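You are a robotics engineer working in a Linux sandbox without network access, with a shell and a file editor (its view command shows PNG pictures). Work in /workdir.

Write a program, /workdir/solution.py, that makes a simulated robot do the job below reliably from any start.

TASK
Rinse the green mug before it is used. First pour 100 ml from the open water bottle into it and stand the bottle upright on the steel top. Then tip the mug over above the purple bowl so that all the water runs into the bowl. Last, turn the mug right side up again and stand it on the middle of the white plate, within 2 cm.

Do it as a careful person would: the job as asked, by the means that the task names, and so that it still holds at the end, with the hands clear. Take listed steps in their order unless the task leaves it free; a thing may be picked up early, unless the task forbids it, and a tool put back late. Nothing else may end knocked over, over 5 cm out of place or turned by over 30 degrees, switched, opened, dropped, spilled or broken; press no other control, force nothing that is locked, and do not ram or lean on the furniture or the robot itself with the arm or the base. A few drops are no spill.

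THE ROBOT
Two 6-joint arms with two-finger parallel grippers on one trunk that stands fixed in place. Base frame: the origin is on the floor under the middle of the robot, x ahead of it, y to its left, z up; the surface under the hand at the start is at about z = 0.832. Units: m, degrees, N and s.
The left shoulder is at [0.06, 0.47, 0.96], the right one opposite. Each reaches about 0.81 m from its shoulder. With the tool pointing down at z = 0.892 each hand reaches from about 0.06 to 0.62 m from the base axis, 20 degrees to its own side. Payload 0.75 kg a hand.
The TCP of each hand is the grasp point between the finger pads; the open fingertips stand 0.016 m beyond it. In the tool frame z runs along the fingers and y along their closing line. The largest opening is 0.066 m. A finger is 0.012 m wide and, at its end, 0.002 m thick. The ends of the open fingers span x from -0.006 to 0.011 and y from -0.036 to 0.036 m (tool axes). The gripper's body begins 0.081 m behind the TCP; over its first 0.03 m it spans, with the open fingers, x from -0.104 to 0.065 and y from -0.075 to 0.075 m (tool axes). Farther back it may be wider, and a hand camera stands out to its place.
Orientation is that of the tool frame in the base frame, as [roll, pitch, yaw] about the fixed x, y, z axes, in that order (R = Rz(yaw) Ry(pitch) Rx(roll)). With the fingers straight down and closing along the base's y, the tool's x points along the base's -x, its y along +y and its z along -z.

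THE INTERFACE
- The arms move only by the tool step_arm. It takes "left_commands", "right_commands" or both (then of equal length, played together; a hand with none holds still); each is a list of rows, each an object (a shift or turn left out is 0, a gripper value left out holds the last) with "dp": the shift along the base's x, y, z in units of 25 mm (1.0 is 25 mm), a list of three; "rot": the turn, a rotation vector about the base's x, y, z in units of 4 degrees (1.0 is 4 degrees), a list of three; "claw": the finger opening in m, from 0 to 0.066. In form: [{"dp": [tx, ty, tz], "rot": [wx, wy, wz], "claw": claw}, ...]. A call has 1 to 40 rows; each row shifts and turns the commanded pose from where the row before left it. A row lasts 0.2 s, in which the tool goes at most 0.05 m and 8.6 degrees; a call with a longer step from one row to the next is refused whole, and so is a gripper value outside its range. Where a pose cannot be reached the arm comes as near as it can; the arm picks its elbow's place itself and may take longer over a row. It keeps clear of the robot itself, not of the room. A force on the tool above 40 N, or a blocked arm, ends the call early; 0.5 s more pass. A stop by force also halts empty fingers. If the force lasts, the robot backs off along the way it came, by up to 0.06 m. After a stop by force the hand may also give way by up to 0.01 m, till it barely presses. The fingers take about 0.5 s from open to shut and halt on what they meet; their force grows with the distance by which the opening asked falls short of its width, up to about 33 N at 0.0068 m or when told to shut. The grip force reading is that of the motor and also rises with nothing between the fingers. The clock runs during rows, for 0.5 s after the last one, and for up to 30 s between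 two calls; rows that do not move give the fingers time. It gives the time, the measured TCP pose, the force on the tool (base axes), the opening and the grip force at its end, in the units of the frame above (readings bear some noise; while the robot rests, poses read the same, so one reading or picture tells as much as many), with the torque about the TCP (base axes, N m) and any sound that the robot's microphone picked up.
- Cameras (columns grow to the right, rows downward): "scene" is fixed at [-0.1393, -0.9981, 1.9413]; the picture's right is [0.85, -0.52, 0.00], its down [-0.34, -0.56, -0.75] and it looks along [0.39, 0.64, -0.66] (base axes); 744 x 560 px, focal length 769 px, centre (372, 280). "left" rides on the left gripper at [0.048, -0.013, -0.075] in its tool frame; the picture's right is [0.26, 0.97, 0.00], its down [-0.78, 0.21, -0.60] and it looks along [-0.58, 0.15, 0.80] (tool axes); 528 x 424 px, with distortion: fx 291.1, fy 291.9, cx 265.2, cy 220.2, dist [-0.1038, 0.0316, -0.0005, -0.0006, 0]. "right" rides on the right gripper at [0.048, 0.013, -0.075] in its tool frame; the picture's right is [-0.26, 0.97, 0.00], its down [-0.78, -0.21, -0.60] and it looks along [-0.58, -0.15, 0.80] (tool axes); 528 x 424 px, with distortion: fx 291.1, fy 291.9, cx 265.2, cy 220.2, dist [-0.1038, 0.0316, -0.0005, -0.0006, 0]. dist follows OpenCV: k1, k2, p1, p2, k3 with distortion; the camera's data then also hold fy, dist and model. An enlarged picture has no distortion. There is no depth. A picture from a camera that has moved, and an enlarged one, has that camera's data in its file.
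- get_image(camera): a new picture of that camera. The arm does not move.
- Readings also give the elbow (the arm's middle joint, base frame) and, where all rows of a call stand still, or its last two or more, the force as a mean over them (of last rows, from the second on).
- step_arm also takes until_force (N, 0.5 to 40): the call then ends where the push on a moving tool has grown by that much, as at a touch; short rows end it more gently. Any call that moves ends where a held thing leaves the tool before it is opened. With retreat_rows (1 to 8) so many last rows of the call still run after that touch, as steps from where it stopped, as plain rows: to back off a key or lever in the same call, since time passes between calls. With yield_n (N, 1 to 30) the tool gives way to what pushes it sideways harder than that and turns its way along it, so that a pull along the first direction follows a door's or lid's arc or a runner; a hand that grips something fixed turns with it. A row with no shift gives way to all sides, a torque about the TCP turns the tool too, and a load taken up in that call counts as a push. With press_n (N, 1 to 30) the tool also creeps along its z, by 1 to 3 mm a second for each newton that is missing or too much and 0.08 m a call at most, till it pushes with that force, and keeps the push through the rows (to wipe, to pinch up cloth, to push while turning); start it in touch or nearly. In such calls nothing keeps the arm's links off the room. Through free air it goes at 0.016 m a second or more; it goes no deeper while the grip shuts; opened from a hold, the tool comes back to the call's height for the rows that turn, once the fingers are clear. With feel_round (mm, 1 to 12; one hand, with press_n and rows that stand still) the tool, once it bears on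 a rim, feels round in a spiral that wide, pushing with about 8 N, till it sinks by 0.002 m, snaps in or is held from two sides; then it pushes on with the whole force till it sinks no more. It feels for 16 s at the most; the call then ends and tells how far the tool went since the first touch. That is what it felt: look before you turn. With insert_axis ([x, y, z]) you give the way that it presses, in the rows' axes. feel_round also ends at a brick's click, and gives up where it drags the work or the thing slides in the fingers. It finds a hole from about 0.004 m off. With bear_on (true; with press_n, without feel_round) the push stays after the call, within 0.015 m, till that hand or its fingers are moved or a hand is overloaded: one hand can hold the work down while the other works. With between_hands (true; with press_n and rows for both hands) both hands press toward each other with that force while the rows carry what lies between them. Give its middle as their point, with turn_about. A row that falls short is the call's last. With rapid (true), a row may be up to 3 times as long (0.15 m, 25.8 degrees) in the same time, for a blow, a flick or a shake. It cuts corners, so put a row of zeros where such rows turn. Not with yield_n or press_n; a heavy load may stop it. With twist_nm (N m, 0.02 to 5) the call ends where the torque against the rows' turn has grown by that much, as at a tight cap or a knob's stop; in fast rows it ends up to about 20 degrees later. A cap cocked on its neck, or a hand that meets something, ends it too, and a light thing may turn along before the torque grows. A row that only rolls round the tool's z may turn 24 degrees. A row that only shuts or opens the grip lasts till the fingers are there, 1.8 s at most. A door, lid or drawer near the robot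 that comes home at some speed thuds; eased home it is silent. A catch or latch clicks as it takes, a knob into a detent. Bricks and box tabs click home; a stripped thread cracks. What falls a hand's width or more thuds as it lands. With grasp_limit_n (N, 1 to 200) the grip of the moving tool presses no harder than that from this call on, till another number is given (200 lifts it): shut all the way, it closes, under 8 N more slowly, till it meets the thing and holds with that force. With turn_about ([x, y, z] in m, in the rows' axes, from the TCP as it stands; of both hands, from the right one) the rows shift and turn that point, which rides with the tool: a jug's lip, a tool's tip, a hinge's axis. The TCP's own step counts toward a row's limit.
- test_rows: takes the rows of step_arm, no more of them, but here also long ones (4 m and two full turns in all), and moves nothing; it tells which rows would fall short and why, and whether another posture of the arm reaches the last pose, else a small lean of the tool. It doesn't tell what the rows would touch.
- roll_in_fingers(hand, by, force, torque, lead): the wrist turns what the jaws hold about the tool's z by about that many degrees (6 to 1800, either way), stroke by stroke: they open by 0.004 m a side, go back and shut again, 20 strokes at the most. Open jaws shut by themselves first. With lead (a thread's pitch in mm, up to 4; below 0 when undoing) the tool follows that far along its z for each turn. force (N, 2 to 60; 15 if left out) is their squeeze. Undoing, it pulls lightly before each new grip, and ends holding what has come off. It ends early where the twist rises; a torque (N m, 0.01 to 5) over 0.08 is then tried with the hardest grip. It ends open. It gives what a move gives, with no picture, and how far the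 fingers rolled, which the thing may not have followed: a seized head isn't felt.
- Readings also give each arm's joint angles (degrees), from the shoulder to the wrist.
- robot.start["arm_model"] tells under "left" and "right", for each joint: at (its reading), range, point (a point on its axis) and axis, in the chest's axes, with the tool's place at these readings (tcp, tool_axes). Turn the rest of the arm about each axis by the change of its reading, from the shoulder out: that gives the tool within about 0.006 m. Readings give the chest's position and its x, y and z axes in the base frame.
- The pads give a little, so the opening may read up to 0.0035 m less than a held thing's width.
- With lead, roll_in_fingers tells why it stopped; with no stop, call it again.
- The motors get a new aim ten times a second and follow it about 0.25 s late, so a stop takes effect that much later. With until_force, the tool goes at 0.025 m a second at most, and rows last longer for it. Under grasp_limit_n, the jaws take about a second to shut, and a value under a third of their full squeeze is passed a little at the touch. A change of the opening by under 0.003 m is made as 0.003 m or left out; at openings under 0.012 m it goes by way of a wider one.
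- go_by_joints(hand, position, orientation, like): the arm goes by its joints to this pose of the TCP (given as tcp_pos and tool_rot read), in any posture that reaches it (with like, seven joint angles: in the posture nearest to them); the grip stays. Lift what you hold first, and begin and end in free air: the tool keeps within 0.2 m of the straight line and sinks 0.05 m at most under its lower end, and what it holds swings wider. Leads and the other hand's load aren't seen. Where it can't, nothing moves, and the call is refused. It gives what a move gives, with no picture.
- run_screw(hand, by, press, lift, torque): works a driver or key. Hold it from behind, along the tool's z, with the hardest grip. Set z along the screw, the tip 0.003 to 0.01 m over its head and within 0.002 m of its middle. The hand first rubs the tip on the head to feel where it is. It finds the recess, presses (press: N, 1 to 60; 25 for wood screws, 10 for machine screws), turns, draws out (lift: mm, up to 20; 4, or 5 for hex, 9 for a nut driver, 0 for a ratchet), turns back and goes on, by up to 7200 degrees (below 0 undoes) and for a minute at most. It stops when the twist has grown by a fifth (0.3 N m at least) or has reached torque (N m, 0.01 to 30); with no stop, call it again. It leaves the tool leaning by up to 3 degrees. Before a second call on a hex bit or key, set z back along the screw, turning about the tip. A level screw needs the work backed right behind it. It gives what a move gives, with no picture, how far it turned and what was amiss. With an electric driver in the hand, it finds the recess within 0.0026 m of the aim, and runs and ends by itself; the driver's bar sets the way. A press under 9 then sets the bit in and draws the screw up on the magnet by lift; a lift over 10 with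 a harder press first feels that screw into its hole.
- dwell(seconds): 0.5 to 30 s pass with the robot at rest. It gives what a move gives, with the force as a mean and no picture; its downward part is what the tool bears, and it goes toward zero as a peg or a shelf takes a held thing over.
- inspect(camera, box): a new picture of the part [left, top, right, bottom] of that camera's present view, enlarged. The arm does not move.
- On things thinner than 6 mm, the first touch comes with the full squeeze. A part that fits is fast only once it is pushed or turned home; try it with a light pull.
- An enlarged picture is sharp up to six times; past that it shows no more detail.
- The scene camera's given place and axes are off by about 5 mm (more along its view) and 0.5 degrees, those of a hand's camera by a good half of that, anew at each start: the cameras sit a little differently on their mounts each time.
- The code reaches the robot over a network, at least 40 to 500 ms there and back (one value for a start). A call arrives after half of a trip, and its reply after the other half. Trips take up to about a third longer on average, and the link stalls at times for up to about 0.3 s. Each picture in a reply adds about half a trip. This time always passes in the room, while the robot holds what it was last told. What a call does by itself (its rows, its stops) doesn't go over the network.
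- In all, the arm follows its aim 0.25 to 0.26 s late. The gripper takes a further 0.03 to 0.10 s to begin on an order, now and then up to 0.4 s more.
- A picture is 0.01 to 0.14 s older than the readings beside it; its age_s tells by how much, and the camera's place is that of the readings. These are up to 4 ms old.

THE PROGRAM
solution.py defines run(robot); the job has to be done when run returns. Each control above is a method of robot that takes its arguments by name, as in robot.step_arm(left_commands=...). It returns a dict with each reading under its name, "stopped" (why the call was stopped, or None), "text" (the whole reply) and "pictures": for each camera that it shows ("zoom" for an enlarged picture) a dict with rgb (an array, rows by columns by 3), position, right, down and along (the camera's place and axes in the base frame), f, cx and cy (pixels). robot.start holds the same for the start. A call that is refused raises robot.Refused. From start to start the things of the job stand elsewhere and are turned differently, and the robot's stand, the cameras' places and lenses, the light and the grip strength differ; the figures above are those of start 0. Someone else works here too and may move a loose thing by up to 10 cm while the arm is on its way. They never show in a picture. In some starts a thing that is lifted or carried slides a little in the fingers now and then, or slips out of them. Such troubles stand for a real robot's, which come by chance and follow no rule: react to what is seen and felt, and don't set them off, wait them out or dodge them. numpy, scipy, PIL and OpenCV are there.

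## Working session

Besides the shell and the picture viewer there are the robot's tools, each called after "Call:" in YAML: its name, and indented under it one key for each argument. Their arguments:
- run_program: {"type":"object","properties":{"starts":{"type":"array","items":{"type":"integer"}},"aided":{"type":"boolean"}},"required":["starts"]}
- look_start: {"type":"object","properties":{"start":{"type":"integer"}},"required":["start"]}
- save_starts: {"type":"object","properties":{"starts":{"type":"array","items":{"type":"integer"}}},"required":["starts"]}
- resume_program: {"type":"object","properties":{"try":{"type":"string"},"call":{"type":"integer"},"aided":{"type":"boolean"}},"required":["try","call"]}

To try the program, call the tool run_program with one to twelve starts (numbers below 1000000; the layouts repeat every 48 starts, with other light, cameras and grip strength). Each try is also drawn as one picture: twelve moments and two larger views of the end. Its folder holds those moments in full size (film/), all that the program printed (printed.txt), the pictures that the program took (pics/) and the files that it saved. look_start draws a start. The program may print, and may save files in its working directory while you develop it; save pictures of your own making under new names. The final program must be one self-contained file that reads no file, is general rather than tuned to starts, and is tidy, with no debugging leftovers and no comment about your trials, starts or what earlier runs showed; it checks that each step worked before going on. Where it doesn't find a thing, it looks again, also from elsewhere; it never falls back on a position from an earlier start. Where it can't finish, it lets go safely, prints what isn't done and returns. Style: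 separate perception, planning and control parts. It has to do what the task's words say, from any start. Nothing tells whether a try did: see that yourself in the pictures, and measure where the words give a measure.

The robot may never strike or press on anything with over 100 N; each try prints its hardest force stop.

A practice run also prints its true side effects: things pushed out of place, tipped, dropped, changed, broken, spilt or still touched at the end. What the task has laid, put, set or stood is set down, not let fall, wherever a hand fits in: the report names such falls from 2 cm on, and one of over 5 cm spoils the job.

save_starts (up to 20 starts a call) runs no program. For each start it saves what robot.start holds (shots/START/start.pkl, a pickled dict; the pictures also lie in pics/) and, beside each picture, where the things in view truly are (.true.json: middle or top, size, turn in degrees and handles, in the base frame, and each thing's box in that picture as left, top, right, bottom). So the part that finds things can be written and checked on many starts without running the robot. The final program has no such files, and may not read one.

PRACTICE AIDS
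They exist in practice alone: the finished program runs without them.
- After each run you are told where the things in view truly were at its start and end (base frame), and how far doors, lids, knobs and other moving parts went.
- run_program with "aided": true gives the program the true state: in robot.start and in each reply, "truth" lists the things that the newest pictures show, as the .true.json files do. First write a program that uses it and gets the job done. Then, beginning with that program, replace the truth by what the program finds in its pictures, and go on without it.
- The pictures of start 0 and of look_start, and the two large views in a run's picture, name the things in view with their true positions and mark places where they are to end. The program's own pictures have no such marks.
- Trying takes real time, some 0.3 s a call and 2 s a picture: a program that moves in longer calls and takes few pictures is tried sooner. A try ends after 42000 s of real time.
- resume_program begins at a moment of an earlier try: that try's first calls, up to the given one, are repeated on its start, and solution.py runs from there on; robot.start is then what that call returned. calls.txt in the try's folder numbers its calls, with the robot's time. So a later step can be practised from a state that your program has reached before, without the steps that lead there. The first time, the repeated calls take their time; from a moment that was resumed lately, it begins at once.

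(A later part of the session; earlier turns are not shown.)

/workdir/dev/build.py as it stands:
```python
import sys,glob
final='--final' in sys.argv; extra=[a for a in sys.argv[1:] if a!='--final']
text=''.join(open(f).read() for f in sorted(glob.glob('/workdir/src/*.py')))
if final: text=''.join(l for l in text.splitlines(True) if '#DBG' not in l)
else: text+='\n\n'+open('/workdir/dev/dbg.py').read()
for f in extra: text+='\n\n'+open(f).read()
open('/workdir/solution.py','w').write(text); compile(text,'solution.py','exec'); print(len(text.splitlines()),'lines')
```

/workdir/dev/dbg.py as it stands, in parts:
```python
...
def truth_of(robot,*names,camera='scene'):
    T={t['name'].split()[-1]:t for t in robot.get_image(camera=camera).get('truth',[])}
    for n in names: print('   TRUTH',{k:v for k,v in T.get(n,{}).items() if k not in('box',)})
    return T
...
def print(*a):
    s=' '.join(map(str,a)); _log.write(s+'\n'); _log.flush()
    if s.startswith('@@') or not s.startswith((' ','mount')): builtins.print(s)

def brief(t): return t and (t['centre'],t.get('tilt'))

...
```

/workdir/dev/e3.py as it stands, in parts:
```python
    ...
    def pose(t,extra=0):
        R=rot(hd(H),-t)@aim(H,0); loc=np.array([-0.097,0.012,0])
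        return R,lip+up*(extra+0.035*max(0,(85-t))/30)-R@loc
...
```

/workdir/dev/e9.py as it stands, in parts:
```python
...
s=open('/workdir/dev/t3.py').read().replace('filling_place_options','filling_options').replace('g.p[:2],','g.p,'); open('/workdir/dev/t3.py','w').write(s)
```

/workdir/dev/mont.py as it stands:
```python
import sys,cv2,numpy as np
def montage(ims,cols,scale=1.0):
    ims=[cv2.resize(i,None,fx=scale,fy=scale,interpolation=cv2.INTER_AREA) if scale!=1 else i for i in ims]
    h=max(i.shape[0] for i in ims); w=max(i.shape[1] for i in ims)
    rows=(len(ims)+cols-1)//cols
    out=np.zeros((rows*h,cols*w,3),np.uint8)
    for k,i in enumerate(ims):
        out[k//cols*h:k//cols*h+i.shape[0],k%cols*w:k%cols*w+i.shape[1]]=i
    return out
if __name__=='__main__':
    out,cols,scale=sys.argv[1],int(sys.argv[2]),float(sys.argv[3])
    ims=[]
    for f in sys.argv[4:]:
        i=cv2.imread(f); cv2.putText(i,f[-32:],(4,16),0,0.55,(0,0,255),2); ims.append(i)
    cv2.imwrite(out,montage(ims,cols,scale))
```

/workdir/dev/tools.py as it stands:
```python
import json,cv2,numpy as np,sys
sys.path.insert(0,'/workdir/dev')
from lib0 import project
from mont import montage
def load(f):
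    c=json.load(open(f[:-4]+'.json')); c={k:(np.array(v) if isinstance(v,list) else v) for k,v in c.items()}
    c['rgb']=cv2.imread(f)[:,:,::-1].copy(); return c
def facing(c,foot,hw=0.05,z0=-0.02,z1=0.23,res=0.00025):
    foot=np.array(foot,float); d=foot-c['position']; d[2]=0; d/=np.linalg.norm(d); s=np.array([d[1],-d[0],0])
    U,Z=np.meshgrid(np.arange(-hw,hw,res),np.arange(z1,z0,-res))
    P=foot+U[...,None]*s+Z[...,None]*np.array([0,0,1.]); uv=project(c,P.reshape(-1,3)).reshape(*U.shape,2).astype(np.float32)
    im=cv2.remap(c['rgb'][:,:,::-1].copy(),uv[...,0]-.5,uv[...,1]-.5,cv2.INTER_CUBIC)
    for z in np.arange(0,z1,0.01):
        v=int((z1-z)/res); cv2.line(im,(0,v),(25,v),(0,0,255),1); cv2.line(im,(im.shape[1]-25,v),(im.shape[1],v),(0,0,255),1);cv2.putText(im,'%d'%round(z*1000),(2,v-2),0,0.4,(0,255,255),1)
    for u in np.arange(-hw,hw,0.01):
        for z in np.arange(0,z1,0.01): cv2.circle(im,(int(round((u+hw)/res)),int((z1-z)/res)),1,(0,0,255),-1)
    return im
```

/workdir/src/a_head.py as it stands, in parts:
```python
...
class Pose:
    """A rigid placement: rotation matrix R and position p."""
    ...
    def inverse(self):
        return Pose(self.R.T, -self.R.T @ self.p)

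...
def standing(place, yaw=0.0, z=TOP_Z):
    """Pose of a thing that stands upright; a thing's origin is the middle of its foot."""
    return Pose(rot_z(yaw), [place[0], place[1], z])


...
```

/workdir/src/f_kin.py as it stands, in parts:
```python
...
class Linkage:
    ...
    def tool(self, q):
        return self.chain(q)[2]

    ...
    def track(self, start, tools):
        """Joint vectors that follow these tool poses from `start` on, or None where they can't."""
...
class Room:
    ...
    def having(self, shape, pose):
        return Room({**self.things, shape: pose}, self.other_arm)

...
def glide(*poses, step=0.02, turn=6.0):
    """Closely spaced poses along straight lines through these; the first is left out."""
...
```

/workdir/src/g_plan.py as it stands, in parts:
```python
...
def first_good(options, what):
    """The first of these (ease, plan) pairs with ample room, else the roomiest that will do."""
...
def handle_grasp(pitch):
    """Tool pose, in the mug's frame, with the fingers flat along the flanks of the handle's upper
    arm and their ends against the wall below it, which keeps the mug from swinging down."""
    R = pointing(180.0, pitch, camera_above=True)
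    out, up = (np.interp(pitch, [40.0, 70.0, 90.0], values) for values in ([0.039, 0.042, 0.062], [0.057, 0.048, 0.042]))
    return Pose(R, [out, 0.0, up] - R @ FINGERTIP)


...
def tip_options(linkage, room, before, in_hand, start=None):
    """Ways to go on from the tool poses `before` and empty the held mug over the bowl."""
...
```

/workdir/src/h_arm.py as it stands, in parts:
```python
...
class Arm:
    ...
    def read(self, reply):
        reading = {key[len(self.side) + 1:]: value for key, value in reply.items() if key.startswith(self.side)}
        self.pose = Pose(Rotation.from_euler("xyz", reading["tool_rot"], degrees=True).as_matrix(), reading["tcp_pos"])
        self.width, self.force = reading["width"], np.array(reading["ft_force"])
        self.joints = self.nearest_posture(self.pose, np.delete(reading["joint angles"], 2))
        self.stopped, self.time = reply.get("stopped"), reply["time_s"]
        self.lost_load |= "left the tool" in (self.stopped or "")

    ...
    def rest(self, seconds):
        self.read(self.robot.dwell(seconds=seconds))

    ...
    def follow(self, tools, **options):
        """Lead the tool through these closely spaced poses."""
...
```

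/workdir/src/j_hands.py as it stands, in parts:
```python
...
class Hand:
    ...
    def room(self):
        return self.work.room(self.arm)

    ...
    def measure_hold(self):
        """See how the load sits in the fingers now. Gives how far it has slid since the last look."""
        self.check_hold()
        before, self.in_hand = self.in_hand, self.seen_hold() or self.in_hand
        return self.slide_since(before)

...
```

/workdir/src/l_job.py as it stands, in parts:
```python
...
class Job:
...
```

```bash
cd /workdir/runs/045_start15; ls | head -200 | tr '\n' ' '; grep -n -v '^  pour \|settled\|^    end\|handle score' log.txt | cut -c1-200 | sed -n '60,220p'
```

```text
calls.txt d001_bottle.jpg d002_mug.jpg d003_plate.jpg d004_bowl.jpg d005_mug.jpg d006_handle.jpg d007_mug.jpg d008_handle.jpg d009_mug.jpg d010_handle.jpg d011_handle.jpg d012_handle.jpg d013_held.jpg d014_plate.jpg d015_bowl.jpg d016_held.jpg d017_plate.jpg d018_mug.jpg d019_held.jpg d020_plate.jpg d021_mug.jpg d022_held.jpg d023_plate.jpg d024_mug.jpg d025_mug.jpg d026_plate.jpg d027_bowl.jpg d028_mug.jpg d029_bottle.jpg d030_bottle.jpg d031_plate.jpg d032_bowl.jpg d033_mug.jpg d034_bowl.jpg d035_mug.jpg d036_handle.jpg d037_mug.jpg d038_handle.jpg d039_handle.jpg d040_handle.jpg d041_handle.jpg d042_held.jpg d043_bowl.jpg d044_held.jpg d045_bowl.jpg d046_mug.jpg d047_mug.jpg d048_bowl.jpg d049_mug.jpg d050_mug.jpg d051_mug.jpg d052_bowl.jpg d053_mug.jpg d054_mug.jpg d055_mug.jpg d056_plate.jpg d057_bowl.jpg d058_held.jpg d059_held.jpg d060_held.jpg d061_plate.jpg d062_bowl.jpg d063_held.jpg d064_held.jpg d065_held.jpg d066_plate.jpg d067_bowl.jpg d068_held.jpg d069_held.jpg d070_held.jpg d071_bottle.jpg d072_mug.jpg d073_plate.jpg d074_bowl.jpg d075_mug.jpg d076_handle.jpg d077_mug.jpg d078_bowl.jpg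 d079_mug.jpg d080_handle.jpg d081_mug.jpg d082_handle.jpg d083_handle.jpg d084_handle.jpg d085_handle.jpg d086_handle.jpg d087_held.jpg d088_bowl.jpg d089_held.jpg d090_bowl.jpg d091_mug.jpg d092_mug.jpg d093_bowl.jpg d094_mug.jpg d095_mug.jpg d096_mug.jpg d097_bowl.jpg d098_mug.jpg d099_mug.jpg d100_plate.jpg d101_bowl.jpg d102_held.jpg d103_held.jpg d104_held.jpg d105_bottle.jpg d106_mug.jpg d107_mug.jpg d108_mug.jpg d109_mug.jpg d110_mug.jpg d111_mug.jpg d112_mug.jpg d113_mug.jpg d114_mug.jpg d115_mug.jpg d116_mug.jpg d117_mug.jpg d118_mug.jpg d119_mug.jpg d120_mug.jpg d121_mug.jpg d122_mug.jpg d123_mug.jpg d124_mug.jpg d125_mug.jpg d126_mug.jpg d127_mug.jpg d128_mug.jpg d129_mug.jpg d130_mug.jpg d131_mug.jpg d132_mug.jpg d133_bottle.jpg d134_mug.jpg d135_mug.jpg d136_mug.jpg d137_mug.jpg d138_mug.jpg d139_mug.jpg d140_mug.jpg d141_mug.jpg d142_mug.jpg d143_mug.jpg d144_mug.jpg d145_mug.jpg d146_mug.jpg d147_mug.jpg d148_mug.jpg d149_mug.jpg d150_mug.jpg d151_mug.jpg d152_mug.jpg d153_mug.jpg d154_mug.jpg d155_mug.jpg d156_mug.jpg d157_mug.jpg d158_mug.jpg d159_mug.jpg d160_mug.jpg d161_bottle.jpg d162_mug.jpg d163_mug.jpg d164_mug.jpg d165_mug.jpg d166_mug.jpg d167_mug.jpg d168_mug.jpg d169_mug.jpg d170_mug.jpg d171_mug.jpg d172_mug.jpg d173_mug.jpg d174_mug.jpg d175_mug.jpg d176_mug.jpg d177_mug.jpg d178_mug.jpg d179_mug.jpg d180_mug.jpg d181_mug.jpg d182_mug.jpg d183_mug.jpg d184_mug.jpg d185_mug.jpg d186_mug.jpg d187_mug.jpg film film.png log.txt pics printed.txt solution.py 77:  stripe 0.06949999999999995 None
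78:    slide bottle 4.0
80:  sight left bottle 0 0.77 0.91 fit [ 0.4142 -0.1619  0.8788] 42.3 0.92 1.7
81:  aim 45.0 [ 2.9238  6.6826 -7.8761]
83:  sight left bottle 0 0.73 0.92 fit [ 0.4121 -0.1691  0.8873] 42.8 0.92 1.6
84:  aim 45.0 [ 0.1091 -0.9242  0.3435]
85:  stripe 0.06949999999999995 None
87:  aim 51.5 [-2.5652  0.8677 -0.8256]
89:  aim 54.0 [-0.8998  0.0559  0.5174]
91:  aim 56.5 [-0.3202 -0.2404  0.5493]
93:  aim 59.0 [-0.4143  0.8304 -0.3885]
95:  aim 61.5 [-0.1409  0.1587 -0.1809]
97:  aim 64.0 [-0.1312  0.0504 -0.5728]
99:  aim 66.5 [-0.0768 -0.4076 -1.1446]
101:  aim 69.0 [ 1.7604 -0.6463 -2.4346]
103:  aim 71.5 [-0.5916 -0.1676 -0.5091]
105:  aim 73.8 [-0.0674 -0.1804  0.1842]
107:  aim 76.0 [-0.055   0.1951 -0.3975]
109:  aim 77.9 [-0.7902 -0.091  -0.1228]
111:  aim 79.6 [-0.4786  1.1838  1.4752]
113:  aim 81.1 [-1.3443  0.896   0.9529]
115:  aim 82.5 [-0.2597  0.6617  1.0368]
117:  aim 82.5 [-0.4708  0.1451  0.9079]
119:  aim 82.5 [-0.4796  0.4685  0.4299]
121:  aim 83.2 [-0.0104  0.1264  0.029 ]
123:  aim 83.9 [-0.3087 -0.148   0.8203]
125:  aim 83.9 [ 0.0879  0.4773 -0.1997]
127:  aim 83.9 [-0.1183  0.0724 -0.1799]
129:  aim 84.6 [0.059  0.0263 0.008 ]
131:  aim 85.2 [ 0.0474  0.1955 -0.4721]
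133:  aim 85.8 [-0.1891 -0.2614 -0.2084]
135:  aim 85.8 [-0.0654  0.0645  0.1449]
137:  aim 85.8 [ 0.0203 -0.1382  0.3259]
139:@@ measured 99.7 0.151 32.06
140:  sight scene plate 0 0.81 0.87 fit [0.3775 0.0012 0.8366] 0.2 0.89 1.0
141:  sight scene bowl 0 0.92 0.87 fit [0.6856 0.1781 0.8438] 0.5 0.87 0.8
142:  stripe 0.06949999999999995 None
143:  stripe 0.06949999999999995 0.06549999999999995
144:  stripe 0.06949999999999995 None
145:    touch right 43 34/2.7 29/2.5 26/2.3 21/3.6 18/2.5 13/2.7 9/3.8 5/3.0 2/2.8 2/13.7 end [0.5 0.4 2.2]
146:  aside [ 0.3113 -0.3416  0.8385] [ 0.3058 -0.338   0.836 ] 0.82
147:  sight scene mug 0 0.72 0.68 fit [ 0.3634 -0.0124  0.8555] 0.8 0.91 1.6
148:  sight scene bowl 0 0.92 0.87 fit [0.6856 0.1781 0.8439] 0.4 0.87 0.8
149:    plan take the mug 1.07
150:  sight left mug 0 0.68 0.86 fit [0.3509 0.0011 0.8329] 3.9 0.9 0.3
152:  handle [0.3508 0.0012 0.8326] 161.1 [-0.5  4.   0.1] 0.79 [0.2 0.1 0.3 0.2 0.2 0.2]
154:  stage 0 off [ 5.342  24.4049  1.7325] 4.2
156:  sight left mug 0 0.69 0.95 fit [0.3559 0.0005 0.8346] 3.6 0.93 0.2
158:  handle [0.3561 0.0005 0.8343] 159.4 [-0.4  3.5  0. ] 0.82 [0.1 0.1 0.2 0.2 0.2 0.2]
160:  stage 1 off [4.3946 0.3186 2.461 ] 2.2
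162:  handle [0.3619 0.0024 0.8349] 160.0 [-0.8  2.5  0. ] 0.83 [0.2 0.1 0.2 0.3 0.3 0.2]
164:  stage 2 off [ 3.2353  1.6346 -2.4276] 1.2
166:  handle [ 0.3664 -0.0006  0.8355] 159.8 [-1.9  2.3  0. ] 0.7 [0.2 0.2 0.4 0.3 0.3 0.2]
168:  stage 3 off [ 4.9055 -1.6223  0.1314] 1.1
170:  handle [0.3695 0.0025 0.8382] 161.4 [-0.5 -0.1 -0. ] 0.71 [0.2 0.2 0.4 0.3 0.3 0.3]
172:  stage 3 off [0.1791 0.2233 2.3392] 2.9
173:  gripped 0.0088
174:  held [0.76, 0.76, 0.69, 0.72, 0.62, 0.73, 0.73, 0.7, 0.35, 0.4] 0.76 [ 1.  -2.6 -0.7] [-1.8  0.5  1.5]
175:  sight scene bowl 0 0.92 0.87 fit [0.6856 0.1781 0.8439] 0.4 0.87 0.8
176:    plan tip the mug over the bowl 1.08
177:  bowl [0.6969 0.1918 0.8292]
178:  held [0.13, 0.16, 0.21, 0.14, 0.14, 0.23, 0.2, 0.23, 0.18, 0.26] 0.23 [-1.   0.9  2. ] [ -0.9  -0.7 -11.6]
179:  sight scene bowl 0 0.84 0.72 fit [0.6854 0.1782 0.8439] 0.3 0.75 0.8
180:  sight scene mug 0 0.6 0.28 fit [0.5853 0.2849 0.9718] 0.3 0.09 12.4
181:  sight scene mug 1 0.4 0.15 fit [0.6588 0.3075 1.0263] 0.3 0.22 4.0
182:    plan look at the bowl 1.39
183:  sight right bowl 0 0.92 0.91 fit [0.6905 0.1763 0.8506] 1.9 0.9 0.6
184:  sight right mug 0 0.64 0.31 fit [0.6076 0.2939 0.9536] 11.3 0.15 15.0
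185:  sight right mug 1 0.63 0.21 fit [0.5754 0.2216 1.002 ] 13.2 0.21 4.8
186:  sight right mug 2 0.47 0.07 fit [0.6359 0.3414 0.947 ] 5.5 0.09 16.8
187:  sight scene bowl 0 0.84 0.74 fit [0.6855 0.178  0.8437] 0.3 0.75 0.8
188:  sight scene mug 0 0.59 0.29 fit [0.5848 0.2821 0.9645] 0.2 0.09 10.2
189:  sight scene mug 1 0.36 0.14 fit [0.6669 0.2795 0.9721] 0.1 0.22 4.8
190:  sight scene mug 2 0.29 -0.07 fit [0.6017 0.2326 0.9523] 0.3 0.07 6.5
191:Trouble while trying to empty the mug into the bowl: the mug and the bowl do not show together
192:  sight scene plate 0 0.93 0.73 fit [0.3769 0.0011 0.8365] 0.2 0.73 1.0
193:  sight scene bowl 0 0.84 0.73 fit [0.6854 0.1781 0.8438] 0.3 0.75 0.8
194:  held [0.17, 0.15, 0.2, 0.13, 0.15, 0.21, 0.19, 0.22, 0.13, 0.31] 0.21 [-1.1 -0.9  1.9] [ -1.   -0.8 -11.8]
195:  held [0.23, 0.2, 0.28, 0.16, 0.23, 0.24, 0.26, 0.39, 0.19, 0.37] 0.39 [-0.3 10.3 -1.2] [ -0.5   0.2 -11.3]
196:  held [0.28, 0.24, 0.31, 0.33, 0.26, 0.31, 0.27, 0.29, 0.33, 0.38] 0.31 [-1.   4.5  0.7] [ 2.1 -0.4 -7. ]
197:Trouble while trying to put the mug down: the left arm was stopped: stopped in row 1 (left hand): the force on the tool passed its limit at 40 N (the readings are from after the stop); the command
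198:  sight scene plate 0 0.62 0.8 fit [0.3769 0.001  0.8364] 0.2 0.82 1.1
199:  sight scene bowl 0 0.92 0.87 fit [0.6856 0.178  0.8438] 0.5 0.87 0.8
200:  held [0.26, 0.22, 0.18, 0.48, 0.22, 0.22, 0.44, 0.17, 0.43, 0.32] 0.48 [ -6.  -27.9   7.8] [-0.7 -1.1 -1.7]
201:  held [0.52, 0.33, 0.28, 0.25, 0.29, 0.49, 0.23, 0.48, 0.17, 0.28] 0.52 [-1.6  0.2  0.1] [-0.1 -0.1 -0.4]
202:  held [0.28, 0.32, 0.29, 0.28, 0.33, 0.26, 0.28, 0.24, 0.17, 0.31] 0.28 [-1.2 -2.6 -1.9] [ 1.4  0.3 -0.1]
203:    touch none 36/5.0 36/9.7 36/15.6 36/17.7 36/21.1 36/10.3 36/19.3 36/17.6 36/20.3 35/20.4 35/18.7 36/19.6 35/18.7 35/18.9 35/18.7 35/16.9 34/18.7 34/21.1 34/20.3 34/16.4 34/18.0 35/18.4 35/18.2
204:Trouble while trying to put the mug down: the mug met no support
205:  sight scene plate 0 0.69 0.87 fit [0.377  0.0015 0.8372] 0.3 0.79 1.2
206:  sight scene bowl 0 0.92 0.87 fit [0.6856 0.1781 0.8439] 0.5 0.87 0.8
207:  held [0.32, 0.3, 0.35, 0.29, 0.38, 0.28, 0.27, 0.27, 0.24, 0.32] 0.35 [ 1.6  8.7 -2.2] [2.  0.2 0.9]
208:  held [0.31, 0.3, 0.34, 0.28, 0.37, 0.28, 0.29, 0.26, 0.28, 0.34] 0.34 [ 1.8  7.6 -2. ] [1.7 0.4 0.8]
209:  held [0.33, 0.25, 0.37, 0.31, 0.36, 0.33, 0.24, 0.3, 0.22, 0.25] 0.37 [ 1.2 10.6 -2.1] [2.4 0.2 1.2]
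210:    touch none 33/16.3 33/17.4 33/20.0 33/15.8 33/15.5 33/13.8 33/14.2 33/13.6 33/14.1 33/13.2 33/13.0 33/13.4 33/15.6 33/15.0 33/14.3 33/14.0 33/15.1 33/14.1 33/14.3 33/15.0 32/14.8 32/13.6 32/13
211:Trouble while trying to put the mug down: the mug met no support
212:  sight scene bottle 0 0.72 0.97 fit [ 0.3113 -0.3183  0.8389] 0.3 0.91 6.2
213:  sight scene mug 0 0.67 0.73 fit [ 0.3371 -0.011   0.8515] 0.6 0.86 1.8
214:  sight scene plate 0 0.82 0.84 fit [0.3769 0.0007 0.8362] 0.3 0.84 1.0
215:  sight scene bowl 0 0.92 0.87 fit [0.6856 0.1782 0.844 ] 0.4 0.86 0.8
216:    plan look at the mug 3.34
217:  sight left mug 0 0.74 1.0 fit [ 0.311  -0.0039  0.836 ] 4.7 1.0 0.6
219:  handle [ 0.3124 -0.005   0.8353] 128.2 [-2.7  3.4 -0. ] 0.94 [0.1 0.1 0.3 0.7 0.3 0.2]
221:  sight scene mug 0 0.69 0.72 fit [ 0.3371 -0.0111  0.8513] 0.6 0.86 1.8
222:  sight scene bowl 0 0.92 0.86 fit [0.6856 0.1781 0.8439] 0.5 0.87 0.8
223:    plan take the mug 0.58
224:  sight left mug 0 0.67 0.86 fit [0.3321 0.0041 0.8359] 4.1 0.86 0.3
226:  handle [0.3341 0.0019 0.8341] 130.3 [-1.6  3.2  0. ] 0.78 [0.2 0.1 0.3 0.4 0.3 0.2]
228:  stage 0 off [10.067  31.3721 21.5794] 4.8
230:  sight left mug 0 0.63 0.65 fit [0.3362 0.0035 0.8375] 3.6 0.89 0.2
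232:  handle [0.338  0.0003 0.8358] 129.8 [-1.8  2.7  0. ] 0.7 [0.1 0.1 0.2 0.4 0.3 0.2]
234:  stage 1 off [ 3.1849 -1.0236  0.5627] 1.0
236:  handle [0.3464 0.0007 0.84  ] 131.4 [-2.4  2.4 -0. ] 0.73 [0.2 0.1 0.3 0.3 0.3 0.2]
238:  stage 2 off [7.9469 1.3504 1.8414] 1.7
240:  handle [0.3467 0.0016 0.8422] 130.1 [-1.8  2.1 -0. ] 0.75 [0.2 0.1 0.2 0.3 0.3 0.2]
242:  stage 2 off [0.5095 0.3144 2.3556] 1.4
244:  handle [ 0.3534 -0.0018  0.8467] 131.2 [-2.9 -0.6 -0. ] 0.67 [0.2 0.2 0.4 0.3 0.5 0.3]
246:  stage 3 off [ 2.4935 -2.4075  2.4092] 3.2
248:  handle [ 0.3546 -0.0024  0.848 ] 131.8 [-3.4 -1.4 -0. ] 0.7 [0.2 0.2 0.4 0.4 0.4 0.3]
250:  stage 3 off [ 0.914  -0.1943  0.8931] 1.4
251:  gripped 0.0092
252:  held [0.63, 0.7, 0.74, 0.66, 0.58, 0.68, 0.67, 0.68, 0.36, 0.41] 0.74 [ 0.6 -1.8 -1.2] [-1.5  1.2  1.8]
253:  sight scene bowl 0 0.92 0.87 fit [0.6856 0.1781 0.8438] 0.5 0.87 0.8
254:    plan tip the mug over the bowl 0.71
255:  bowl [0.707  0.1918 0.848 ]
256:  held [0.3, 0.26, 0.25, 0.22, 0.28, 0.29, 0.26, 0.28, 0.26, 0.32] 0.3 [-0.4 -4.2 -0.6] [ 3.2 -0.8 -5.8]
257:  sight scene bowl 0 0.75 0.7 fit [0.6854 0.178  0.8436] 0.3 0.72 0.9
258:  sight scene mug 1 0.41 0.22 fit [0.6609 0.2993 1.0113] 0.7 0.23 4.3
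259:  sight scene mug 0 0.56 0.12 fit [0.5877 0.2631 0.966 ] 0.5 0.06 11.6
260:    plan look at the bowl 1.39
261:  sight right bowl 0 0.92 0.92 fit [0.6906 0.1762 0.8507] 1.8 0.88 0.6
262:  sight right mug 0 0.69 0.31 fit [0.6042 0.2884 0.9586] 4.8 0.09 4.9
263:  sight right mug 1 0.63 0.25 fit [0.6015 0.2724 0.9676] 6.9 0.12 3.9
264:  sight right mug 4 0.41 0.19 fit [0.5924 0.2101 1.0053] 6.8 0.04 10.3
265:  sight scene bowl 0 0.75 0.7 fit [0.6854 0.178  0.8436] 0.3 0.72 0.9
266:  sight scene mug 0 0.56 0.12 fit [0.5869 0.2659 0.9647] 0.6 0.04 15.3
267:  sight scene mug 1 0.4 0.12 fit [0.6563 0.2794 0.9826] 0.6 0.07 12.8
268:Trouble while trying to empty the mug into the bowl: the mug and the bowl do not show together
269:  sight scene plate 0 0.88 0.71 fit [0.3764 0.0009 0.8365] 0.2 0.67 1.0
270:  sight scene bowl 0 0.72 0.69 fit [0.6854 0.178  0.8437] 0.3 0.72 0.9
271:  held [0.27, 0.25, 0.23, 0.3, 0.31, 0.3, 0.26, 0.29, 0.27, 0.23] 0.29 [-0.9 -1.7 -0.9] [ 3.5 -0.7 -8.9]
272:  held [0.32, 0.28, 0.35, 0.22, 0.36, 0.27, 0.23, 0.26, 0.22, 0.29] 0.35 [-0.5 -1.3 -1.1] [12.6 -0.9  6.7]
273:  held [0.28, 0.25, 0.29, 0.27, 0.34, 0.26, 0.27, 0.3, 0.26, 0.38] 0.3 [-0.4  1.  -0.3] [ 2.6 -0.2 -5.8]
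274:    touch left 49 49/15.8 39/16.7 39/17.9 37/20.0 37/19.0 36/23.5 36/28.2 end [ 1.   0.1 35.9]
275:  sight scene bottle 0 0.7 0.97 fit [ 0.3113 -0.3183  0.839 ] 0.3 0.91 6.3
276:  sight scene mug 0 0.79 0.34 fit [ 0.3667 -0.0626  0.8135] 0.4 0.11 6.3
277:  sight scene mug 5 0.33 0.19 fit [ 0.2962 -0.3152  0.8356] 0.3 0.18 5.4
278:  sight scene mug 1 0.51 0.18 fit [0.402  0.0072 0.8405] 0.2 0.21 14.1
279:    plan look around 2.03
280:  sight left mug 0 0.68 0.37 fit [ 0.3724 -0.0268  0.8417] 26.1 0.15 14.8
281:  sight left mug 1 0.61 0.32 fit [ 0.381  -0.0857  0.8068] 19.3 0.14 4.7
282:  sight left mug 4 0.3 0.15 fit [ 0.3175 -0.0616  0.8247] 14.0 0.2 4.8
283:  sight scene mug 0 0.8 0.3 fit [ 0.3663 -0.0639  0.8121] 0.5 0.12 7.5
284:  sight scene mug 1 0.52 0.2 fit [0.4012 0.0042 0.8363] 0.2 0.2 15.6
285:  sight scene mug 5 0.34 0.18 fit [ 0.2959 -0.3155  0.8357] 0.3 0.16 5.3
286:    plan look around 3.36
287:  sight left mug 0 0.77 0.33 fit [ 0.3427 -0.0492  0.7914] 13.7 0.1 12.7
288:  sight left mug 1 0.61 0.25 fit [0.3585 0.0108 0.8584] 25.2 0.23 2.7
289:  sight left mug 4 0.48 0.17 fit [ 0.3269 -0.024   0.8212] 19.2 0.24 11.2
290:  sight scene mug 0 0.8 0.34 fit [ 0.3676 -0.0608  0.8159] 0.4 0.11 6.5
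291:  sight scene mug 1 0.54 0.21 fit [0.402  0.0072 0.8406] 0.3 0.21 15.3
292:  sight scene mug 5 0.34 0.19 fit [ 0.2965 -0.3145  0.8373] 0.4 0.18 5.3
```

```bash
cd /workdir/runs/045_start15; python3 ../../dev/mont.py /tmp/m100.jpg 4 0.75 d042_held.jpg d044_held.jpg d046_mug.jpg d049_mug.jpg d059_held.jpg d087_held.jpg d089_held.jpg d094_mug.jpg; grep -n -i 'stopped\|thud\|sound' calls.txt | cut -c1-200 | head
```

```text
(no output)
```

View /tmp/m100.jpg

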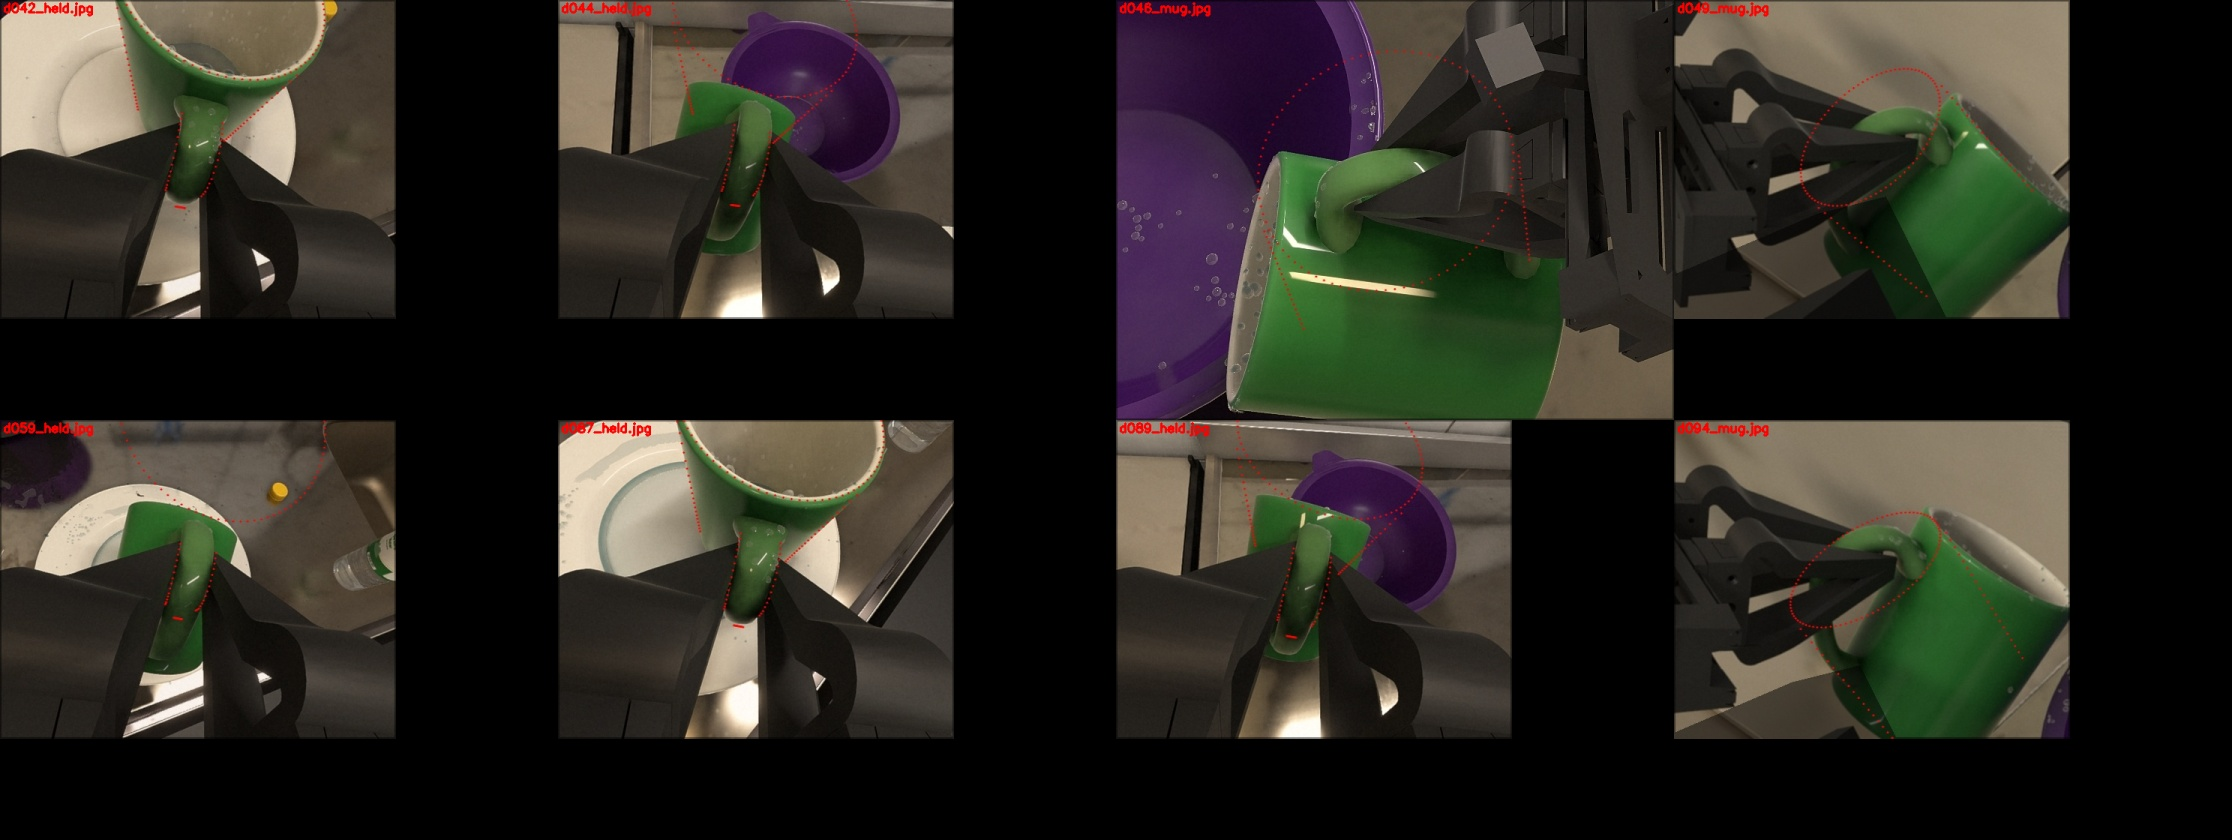

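```bash
cd /workdir/runs/045_start15; cat printed.txt | cut -c1-250 | head -30; sed -n '1,60p' log.txt | grep -v 'settled\|^    end\|handle score' | cut -c1-170 | sed -n '14,60p'; head -3 calls.txt | cut -c1-300; sed -n '215,262p' calls.txt | cut -c1-120
```

```text
@@ relocate [ 0.3586 -0.0285  0.841 ] 65.0 0.06
@@ stood None 161
@@ measured 99.7 0.151 32.06
Trouble while trying to empty the mug into the bowl: the mug and the bowl do not show together
Trouble while trying to put the mug down: the left arm was stopped: stopped in row 1 (left hand): the force on the tool passed its limit at 40 N (the readings are from after the stop); the commanded pose is now the measured one
Trouble while trying to put the mug down: the mug met no support
Trouble while trying to put the mug down: the mug met no support
Trouble while trying to empty the mug into the bowl: the mug and the bowl do not show together
Trouble while trying to look around: the mug was not found
Trouble while trying to look around: the mug was not found
Trouble while trying to look around: the mug was not found
Not done: empty the mug into the bowl; stand the mug on the plate
  handle [0.2831 0.257  0.8378] -87.2 [1.8 2.8 0. ] 0.91 [0.1 0.2 0.2 0.8 0.3 0.2]
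  stage 0 off [-10.7027   7.1053   8.12  ] 3.0
  sight left mug 0 0.89 1.0 fit [0.2836 0.2576 0.8378] 4.4 1.0 0.3
  handle [0.2836 0.2589 0.8376] -87.2 [2.6 4.  0.1] 0.89 [0.1 0.2 0.2 0.8 0.3 0.2]
  stage 1 off [ 3.7728 -0.3375 -0.4543] 1.2
  handle [0.2853 0.2596 0.8386] -86.8 [2.2 4.1 0.1] 0.82 [0.2 0.2 1.  1.2 0.5 0.4]
  stage 2 off [2.4737 1.4273 0.8523] 0.4
  handle [0.2876 0.2596 0.8381] -86.3 [2.2 4.2 0.1] 0.69 [0.2 0.3 0.7 1.2 0.8 0.4]
  stage 3 off [ 2.4649 -0.6416  0.7976] 0.9
  gripped 0.0088
  held [0.83, 0.77, 0.6, 0.71, 0.33, 0.84, 0.83, 0.5, 0.51, 0.36] 0.84 [0.4 4.  0.4] [-7.6 -1.3 -3.8]
  sight scene plate 0 0.84 0.81 fit [0.3774 0.0007 0.8361] 0.3 0.78 1.5
  sight scene bowl 0 0.92 0.87 fit [0.6856 0.1781 0.8438] 0.5 0.87 0.8
    plan look at the plate 1.3
  held [0.92, 0.92, 0.64, 0.92, 0.4, 0.93, 0.92, 0.78, 0.92, 0.38] 0.93 [ 0.1 -9.1 -1. ] [1.9 0.2 1.8]
  sight right plate 0 0.9 0.94 fit [ 0.3624 -0.0022  0.8316] 0.9 0.88 0.9
  sight right mug 0 0.54 0.74 fit [ 0.3163 -0.0303  0.9095] 7.9 0.86 0.5
  over plate [-29.4  -1.7  68.1]
  held [0.93, 0.92, 0.93, 0.76, 0.49, 0.91, 0.89, 0.93, 0.26, 0.45] 0.93 [-0.1  0.9  0.2] [-0.4 -0.4 -0.2]
  sight right plate 0 0.94 0.94 fit [ 0.3625 -0.0021  0.8312] 0.8 0.91 0.8
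  sight right mug 0 0.46 0.56 fit [ 0.3405 -0.0308  0.8816] 0.7 0.86 0.5
  over plate [-4.8 -2.2 41.1]
    touch left 40 39/4.3 29/3.5 25/3.7 22/3.8 18/3.7 12/0.6 9/2.5 5/3.3 4/3.9 3/4.4 2/9.4 end [0.9 0.5 2.4]
  held [0.96, 0.93, 0.96, 0.41, 0.51, 0.96, 0.93, 0.96, 0.58, 0.45] 0.96 [ 0.1  1.6 -0.2] [-0.6  0.4 -0.1]
  sight right plate 0 0.83 0.92 fit [ 0.3625 -0.0023  0.8315] 0.9 0.89 0.8
  sight right mug 0 0.46 0.66 fit [ 0.3431 -0.0317  0.8439] 1.4 0.92 0.5
  over plate [-1.7 -2.9  2.9]
@@ stood None 161
    plan watch the mug 3.65
  sight scene mug 0 0.72 0.68 fit [ 0.3634 -0.0123  0.8555] 0.9 0.92 1.5
  sight scene plate 0 0.82 0.87 fit [0.3775 0.0011 0.8365] 0.2 0.89 1.0
  sight scene bowl 0 0.92 0.87 fit [0.6856 0.1781 0.8438] 0.5 0.87 0.8
    plan take the bottle 1.0
  aside [ 0.3073 -0.342   0.8381] [ 0.3027 -0.3385  0.836 ] 0.83
1 0.2 s get_image
2 0.8 s inspect
3 1.1 s get_image
215 195.9 s go_by_joints
216 196.2 s get_image
217 196.5 s inspect
218 196.9 s get_image
219 197.3 s inspect
220 197.6 s inspect
221 197.9 s inspect
222 198.3 s get_image
223 198.7 s inspect
224 199.0 s get_image
225 199.4 s inspect
226 199.7 s inspect
227 200.1 s inspect
228 201.6 s step_arm
229 205.7 s go_by_joints
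230 205.9 s get_image
231 206.3 s inspect
232 206.6 s get_image
233 207.0 s inspect
234 207.3 s inspect
235 212.3 s step_arm
236 212.5 s inspect
237 214.4 s step_arm
238 214.7 s inspect
239 216.1 s step_arm
240 217.2 s step_arm
241 218.3 s step_arm
242 219.4 s step_arm
243 220.5 s step_arm
244 221.6 s step_arm
245 222.5 s step_arm
246 223.4 s step_arm
247 224.4 s step_arm
248 225.3 s step_arm
249 226.2 s step_arm
250 227.1 s step_arm
251 228.0 s step_arm
252 229.0 s step_arm
253 230.0 s step_arm
254 230.2 s get_image
255 230.6 s inspect
256 231.0 s get_image
257 231.3 s inspect
258 231.7 s inspect
259 232.2 s inspect
260 235.0 s step_arm
261 235.2 s inspect
262 236.4 s step_arm
```

```bash
cd /workdir/runs/045_start15; sed -n '180,214p' calls.txt | tr '\n' ';'; echo; cat ../../dev/p5.py; cat ../../dev/base.py | head -40; cd ..; grep -h '  held' 04[0-5]*/log.txt | awk -F']' '{print $2 "]" $3 "]"}' | wc -l; for d in 04[0-5]*; do echo $d; grep -h '  held\|gripped' $d/log.txt | awk -F']' '{if (NF>2) printf "%s] ", $2; else printf "\n  %s ", $0}' | cut -c1-330; echo; done | grep -v '^$' | grep -v 'gripped 0.0[56]' | head -70
```

```text
180 158.9 s step_arm;181 159.1 s inspect;182 160.6 s go_by_joints;183 163.5 s go_by_joints;184 164.9 s go_by_joints;185 165.1 s get_image;186 165.5 s inspect;187 165.9 s get_image;188 166.2 s inspect;189 167.9 s go_by_joints;190 168.1 s get_image;191 168.5 s inspect;192 168.8 s inspect;193 170.5 s step_arm;194 170.7 s get_image;195 171.1 s inspect;196 171.4 s inspect;197 172.9 s step_arm;198 173.1 s inspect;199 174.7 s step_arm;200 174.9 s inspect;201 176.0 s step_arm;202 176.2 s inspect;203 178.1 s step_arm;204 180.0 s step_arm;205 180.2 s inspect;206 180.7 s get_image;207 181.1 s inspect;208 188.6 s step_arm;209 188.8 s inspect;210 189.3 s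 get_image;211 189.7 s inspect;212 190.0 s get_image;213 190.4 s inspect;214 190.8 s inspect;
def dump_place(w,h,lo,hi):
    room=h.room().without(h.shape); P=lattice([*lo,TOP_Z],[*hi,TOP_Z],.02)
    return room,sorted(P,key=lambda p:-room.clearance(np.array([[*p,0.]]),with_top=False))[:90:3]
def run(robot):
    job=Job(robot); w=job.work; h=job.mug
    T={0:40.,1:170.,2:100.}[int(__import__('os').getcwd().split('start')[-1])%3]
    Pouring.TARGET,Pouring.ENOUGH,Pouring.FIRST_POUR=T,T-25,T-5
    job.look_around((Bottle,Mug,Bowl,Plate)); job.steps=job.steps[:2]; job.run()
    h.take(*first_good(rinse_options(h.linkage,h.room(),w.things[Mug]),'take')); h.lift(0.14)
    room,P=dump_place(w,h,[.36,-.1],[.72,.40])
    for p in P:
        e,plan=max(tip_options(h.linkage,room.having(Bowl,standing(p)),[h.arm.pose],h.in_hand,h.arm.joints),key=lambda x:x[0])
        if e<.6: continue
        _,way,tipping=plan
        print('@@ dump at',p,room.clearance(np.array([[*p,0.]]),with_top=False)); h.carry(*way); h.carry(*tipping[1:5],turn=5.0); h.carry(*tipping[5:],turn=2.5); h.arm.rest(4.0); break
import sys,pickle,json,glob,time,os; sys.path.insert(0,'/workdir/dev')
for f in sorted(glob.glob('/workdir/src/*.py')): exec(compile(open(f).read(),f,'exec'))
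from tools import load,montage,facing
np.set_printoptions(precision=3,suppress=True,linewidth=200)
def shot(s):
    r=pickle.load(open(f'/workdir/shots/{s}/start.pkl','rb')); T={}
    for c in('scene','left','right'):
        for t in json.load(open(f'/workdir/shots/{s}/pics/000_{c}.true.json'))['things']: T[t['name'].split()[-1]]=t
    return r,T
51
040_start11
041_start13
042_start13
043_start14
043_start3
044_start14
044_start3
    gripped 0.0085  0.81 [ 0.3  2.5 -0.3]  0.91 [-0.1 -3.2 -0.4]  0.89 [ 0.2 -0.4 -0.3]  0.9 [0.  3.  0.6] 
045_start15
    gripped 0.0088  0.84 [0.4 4.  0.4]  0.93 [ 0.1 -9.1 -1. ]  0.93 [-0.1  0.9  0.2]  0.96 [ 0.1  1.6 -0.2] 
    gripped 0.0088  0.76 [ 1.  -2.6 -0.7]  0.23 [-1.   0.9  2. ]  0.21 [-1.1 -0.9  1.9]  0.39 [-0.3 10.3 -1.2]  0.31 [-1.   4.5  0.7]  0.48 [ -6.  -27.9   7.8]  0.52 [-1.6  0.2  0.1]  0.28 [-1.2 -2.6 -1.9]  0.35 [ 1.6  8.7 -2.2]  0.34 [ 1.8  7.6 -2. ]  0.37 [ 1.2 10.6 -2.1] 
    gripped 0.0092  0.74 [ 0.6 -1.8 -1.2]  0.3 [-0.4 -4.2 -0.6]  0.29 [-0.9 -1.7 -0.9]  0.35 [-0.5 -1.3 -1.1]  0.3 [-0.4  1.  -0.3] 
045_start16
    gripped 0.0085  0.81 [0.4 2.1 0.1]  0.97 [  0.  -10.8  -0.4] 
    gripped 0.0099  0.93 [-0.4  1.4  0.4]  0.88 [ 0.  -0.1 -0.1]  0.87 [-0.2  0.3  0.1]  0.78 [ 4.3 -2.4 -3.9]  0.82 [-1.8  3.   1.4]  0.78 [-0.8  1.   0.5]  0.84 [ 1.5 -5.8 -1.3] 
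045_start17
    gripped 0.0088  0.8 [0.5 3.4 0.7]  0.93 [ 0.2 -3.7 -0.4] 
    gripped 0.0094  0.93 [-0.3  2.   1. ]  0.83 [ 0.1 -0.4  0.1]  0.84 [ 0.  -0.5 -0.3]  0.79 [ 4.6 -0.5 -5. ]  0.82 [ 0.   0.1 -0.4]  0.84 [-0.3  0.4  0.2] 
045_start18
    gripped 0.0087  0.87 [-0.1  2.4  1.7]  0.92 [-0.1 -3.2  0. ]  0.93 [0.  0.1 0.2]  0.95 [ 0.3  1.1 -0.4] 
    gripped 0.009  0.82 [ 0.9 -2.6  1.3]  0.8 [ 0.1 -0.7  0.3]  0.79 [ 0.2  0.1 -0.2]  0.79 [ 0.4 -0.1 -0.4]  0.85 [-0.3  0.4 -0. ]  0.82 [-0.7  1.6  0.8] 
```

```bash
cd /workdir; cat > dev/res.py <<'EOF'
class Resumed:
    def __init__(s,robot):
        s._r=robot; s.start=dict(robot.dwell(seconds=0.5)); s.start['pictures']={}
        for c in('scene','left','right'):
            r=robot.get_image(camera=c); s.start['pictures'][c]=r['pictures'][c]
            if 'truth' in r: s.start['truth']=r['truth']
    def __getattr__(s,k): return getattr(s._r,k)
EOF
cat > dev/p9.py <<'EOF'
def run(robot):
    robot=Resumed(robot); job=Job(robot); w=job.work; h=job.mug; arm=h.arm
    w.things={Bottle:standing([.3113,-.3183]),Mug:standing([.3634,-.0124],161),Plate:standing([.3775,.001]),Bowl:standing([.6856,.178])}
    h.in_hand=h.as_gripped=handle_grasp(40.).inverse(); h.measure_hold(); track(h,'0')
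    arm.lead=np.array([0,-2.5,-1,0,-1,0.]); arm.command=arm.linkage.tool(arm.joints+arm.lead); arm.direction=np.array([0,-1,0,0,0,0.])
    bowl=Pose(p=[0.6969,0.1918,0.8292])
    _,way,tipping=first_good(tip_options(h.linkage,h.room().having(Bowl,bowl),[arm.pose],h.in_hand,arm.joints),'tip')
    path=glide(arm.pose,*way,step=0.015)
    for k in range(0,len(path),3):
        arm.follow(path[k:k+3]); t=truth_of(robot,camera='left').get('mug')
        print('@@',k,round(arm.time,1),arm.pose.p,arm.joints.round(),arm.width,arm.force,brief(t))
EOF
python3 dev/build.py dev/res.py dev/p9.py
```

```text
2020 lines
```

Call:
resume_program:
  try: "045_start15"
  call: 207
  aided: true

```text
start 15: the program ran to its end; ended at 201 s after 28 calls; force stops 0; side effects: mug tipped; spilled 8 ml or g; mug is still touched; something was spilt; picture: runs/046_start15/film.png
truly, at the start (base frame, m): sparkling water bottle middle [0.3, -0.323, 0.938], turned 135.0 degrees; mug middle [0.298, 0.231, 0.879], turned -90.0 degrees; steel draining top top [0.54, -0.01, 0.832], turned -90.0 degrees; purple mixing bowl middle [0.692, 0.181, 0.879], turned 26.0 degrees; dinner plate middle [0.37, 0.004, 0.844], turned -90.0 degrees; lid middle [0.48, -0.25, 0.838], turned -90.0 degrees
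truly, at the end (base frame, m): sparkling water bottle middle [0.304, -0.324, 0.938], turned 146.0 degrees; mug middle [0.579, 0.271, 0.98], turned 156.0 degrees; steel draining top top [0.54, -0.01, 0.832], turned -90.0 degrees; purple mixing bowl middle [0.692, 0.181, 0.879], turned 26.0 degrees; dinner plate middle [0.37, 0.004, 0.844], turned -90.0 degrees; lid middle [0.48, -0.25, 0.838], turned -90.0 degrees
@@ 0 184.8 [0.3195 0.018  0.9756] [ 73.  16.  98. -56.  46. -92.] 0.0109 [  0.9  -1.8 -12.9] ([0.306, -0.007, 0.937], 73)
@@ 3 186.4 [0.3173 0.0206 1.0188] [ 74.  13.  95. -53.  50. -98.] 0.0105 [  2.   -2.5 -12.5] ([0.306, -0.004, 0.982], 72)
@@ 6 188.0 [0.3481 0.051  1.0182] [  69.   10.  100.  -54.   47. -100.] 0.0105 [  5.9 -18.8  -4.1] ([0.338, 0.027, 0.981], 72)
@@ 9 189.6 [0.3772 0.0808 1.0179] [  63.    7.  103.  -53.   42. -103.] 0.0105 [  6.8 -17.5  -5.3] ([0.367, 0.057, 0.98], 72)
@@ 12 191.2 [0.4085 0.1131 1.0183] [  57.    6.  106.  -52.   38. -107.] 0.0105 [  8.1 -15.3  -4.2] ([0.4, 0.089, 0.981], 72)
@@ 15 192.9 [0.4383 0.1441 1.0188] [  50.    4.  107.  -50.   33. -112.] 0.0105 [ 10.3 -15.3  -4.4] ([0.43, 0.12, 0.98], 72)
@@ 18 194.5 [0.4691 0.1752 1.0173] [  44.    5.  107.  -47.   30. -118.] 0.0105 [ 1.6 -3.   0. ] ([0.462, 0.152, 0.979], 73)
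@@ 21 196.1 [0.4999 0.2057 1.0224] [  37.    5.  106.  -41.   26. -127.] 0.0105 [-11.7   7.5  -2.9] ([0.494, 0.183, 0.984], 72)
@@ 24 197.8 [0.5289 0.2363 1.0176] [  31.    7.  104.  -35.   23. -136.] 0.0105 [-12.7   5.7  -4. ] ([0.524, 0.215, 0.979], 73)
@@ 27 199.4 [0.561  0.2686 1.0165] [  25.    9.  101.  -24.   21. -149.] 0.0102 [-13.7   5.5  -3.7] ([0.559, 0.249, 0.979], 70)
@@ 30 200.8 [0.58   0.2889 1.0172] [  22.   11.   99.  -18.   21. -157.] 0.0102 [-14.1   6.3  -2.7] ([0.579, 0.271, 0.98], 71)
```

```bash
cd /workdir/runs/046_start15; head -8 log.txt | cut -c1-200; ls pics | head -30 | tr '\n' ' '; ls ../045_start15/pics | grep -v json | sed -n '95,125p' | tr '\n' ' '
```

```text
mount [1.3851 5.0947 0.5314] 0.43939141969423035
mount [-1.5364 -2.52    0.7367] 0.9045057554502745
  held [0.76, 0.76, 0.79, 0.74, 0.78, 0.76, 0.74, 0.77, 0.34, 0.36] 0.79 [-0.6 -0.5  1.1] [ 1.  -4.3  5.4]
    track mug 0 182 err [-11. -27.   0.] tilt 1 3 z 0.917 w 0.0088
    plan tip 1.07
@@ 0 184.8 [0.3195 0.018  0.9756] [ 73.  16.  98. -56.  46. -92.] 0.0109 [  0.9  -1.8 -12.9] ([0.306, -0.007, 0.937], 73)
@@ 3 186.4 [0.3173 0.0206 1.0188] [ 74.  13.  95. -53.  50. -98.] 0.0105 [  2.   -2.5 -12.5] ([0.306, -0.004, 0.982], 72)
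@@ 6 188.0 [0.3481 0.051  1.0182] [  69.   10.  100.  -54.   47. -100.] 0.0105 [  5.9 -18.8  -4.1] ([0.338, 0.027, 0.981], 72)
236_zoom.json 236_zoom.png 238_scene.json 238_scene.png 239_left.json 239_left.png 240_right.json 240_right.png 241_zoom.json 241_zoom.png 242_left.json 242_left.png 244_left.json 244_left.png 246_left.json 246_left.png 248_left.json 248_left.png 250_left.json 250_left.png 252_left.json 252_left.png 255_left.json 255_left.png 257_left.json 257_left.png 259_left.json 259_left.png 261_left.json 261_left.png 178_zoom.png 179_scene.png 180_zoom.png 181_scene.png 182_zoom.png 183_right.png 185_right.png 188_right.png 204_zoom.png 208_scene.png 209_zoom.png 210_scene.png 211_zoom.png 213_left.png 214_zoom.png 215_zoom.png 217_left.png 218_zoom.png 219_zoom.png 221_zoom.png 224_zoom.png 226_zoom.png 229_zoom.png 230_scene.png 231_zoom.png 233_zoom.png 234_scene.png 235_zoom.png 236_scene.png 237_zoom.png 238_zoom.png 
```

```bash
cd /workdir; cat > dev/p9.py <<'EOF'
def run(robot):
    robot=Resumed(robot); job=Job(robot); w=job.work; h=job.mug; arm=h.arm
    h.in_hand=h.as_gripped=handle_grasp(40.).inverse()
    arm.lead=np.array([0,-2.5,-1,0,-1,0.]); arm.command=arm.linkage.tool(arm.joints+arm.lead); arm.direction=np.array([0,-1,0,0,0,0.])
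    def say(k):
        t=truth_of(robot,camera='left').get('mug')
        print('@@',k,round(arm.time,1),arm.pose.p[2],arm.width,brief(t))
    for k in range(2): arm.rest(3.); say(k)
    for k in range(12):
        r=robot.step_arm(left_commands=[{'dp':[0,0,.1]}]*3); arm.read(r); say(k)
    print('@@',r['text'][:900])
EOF
python3 dev/build.py dev/res.py dev/p9.py
```

```text
2020 lines
```

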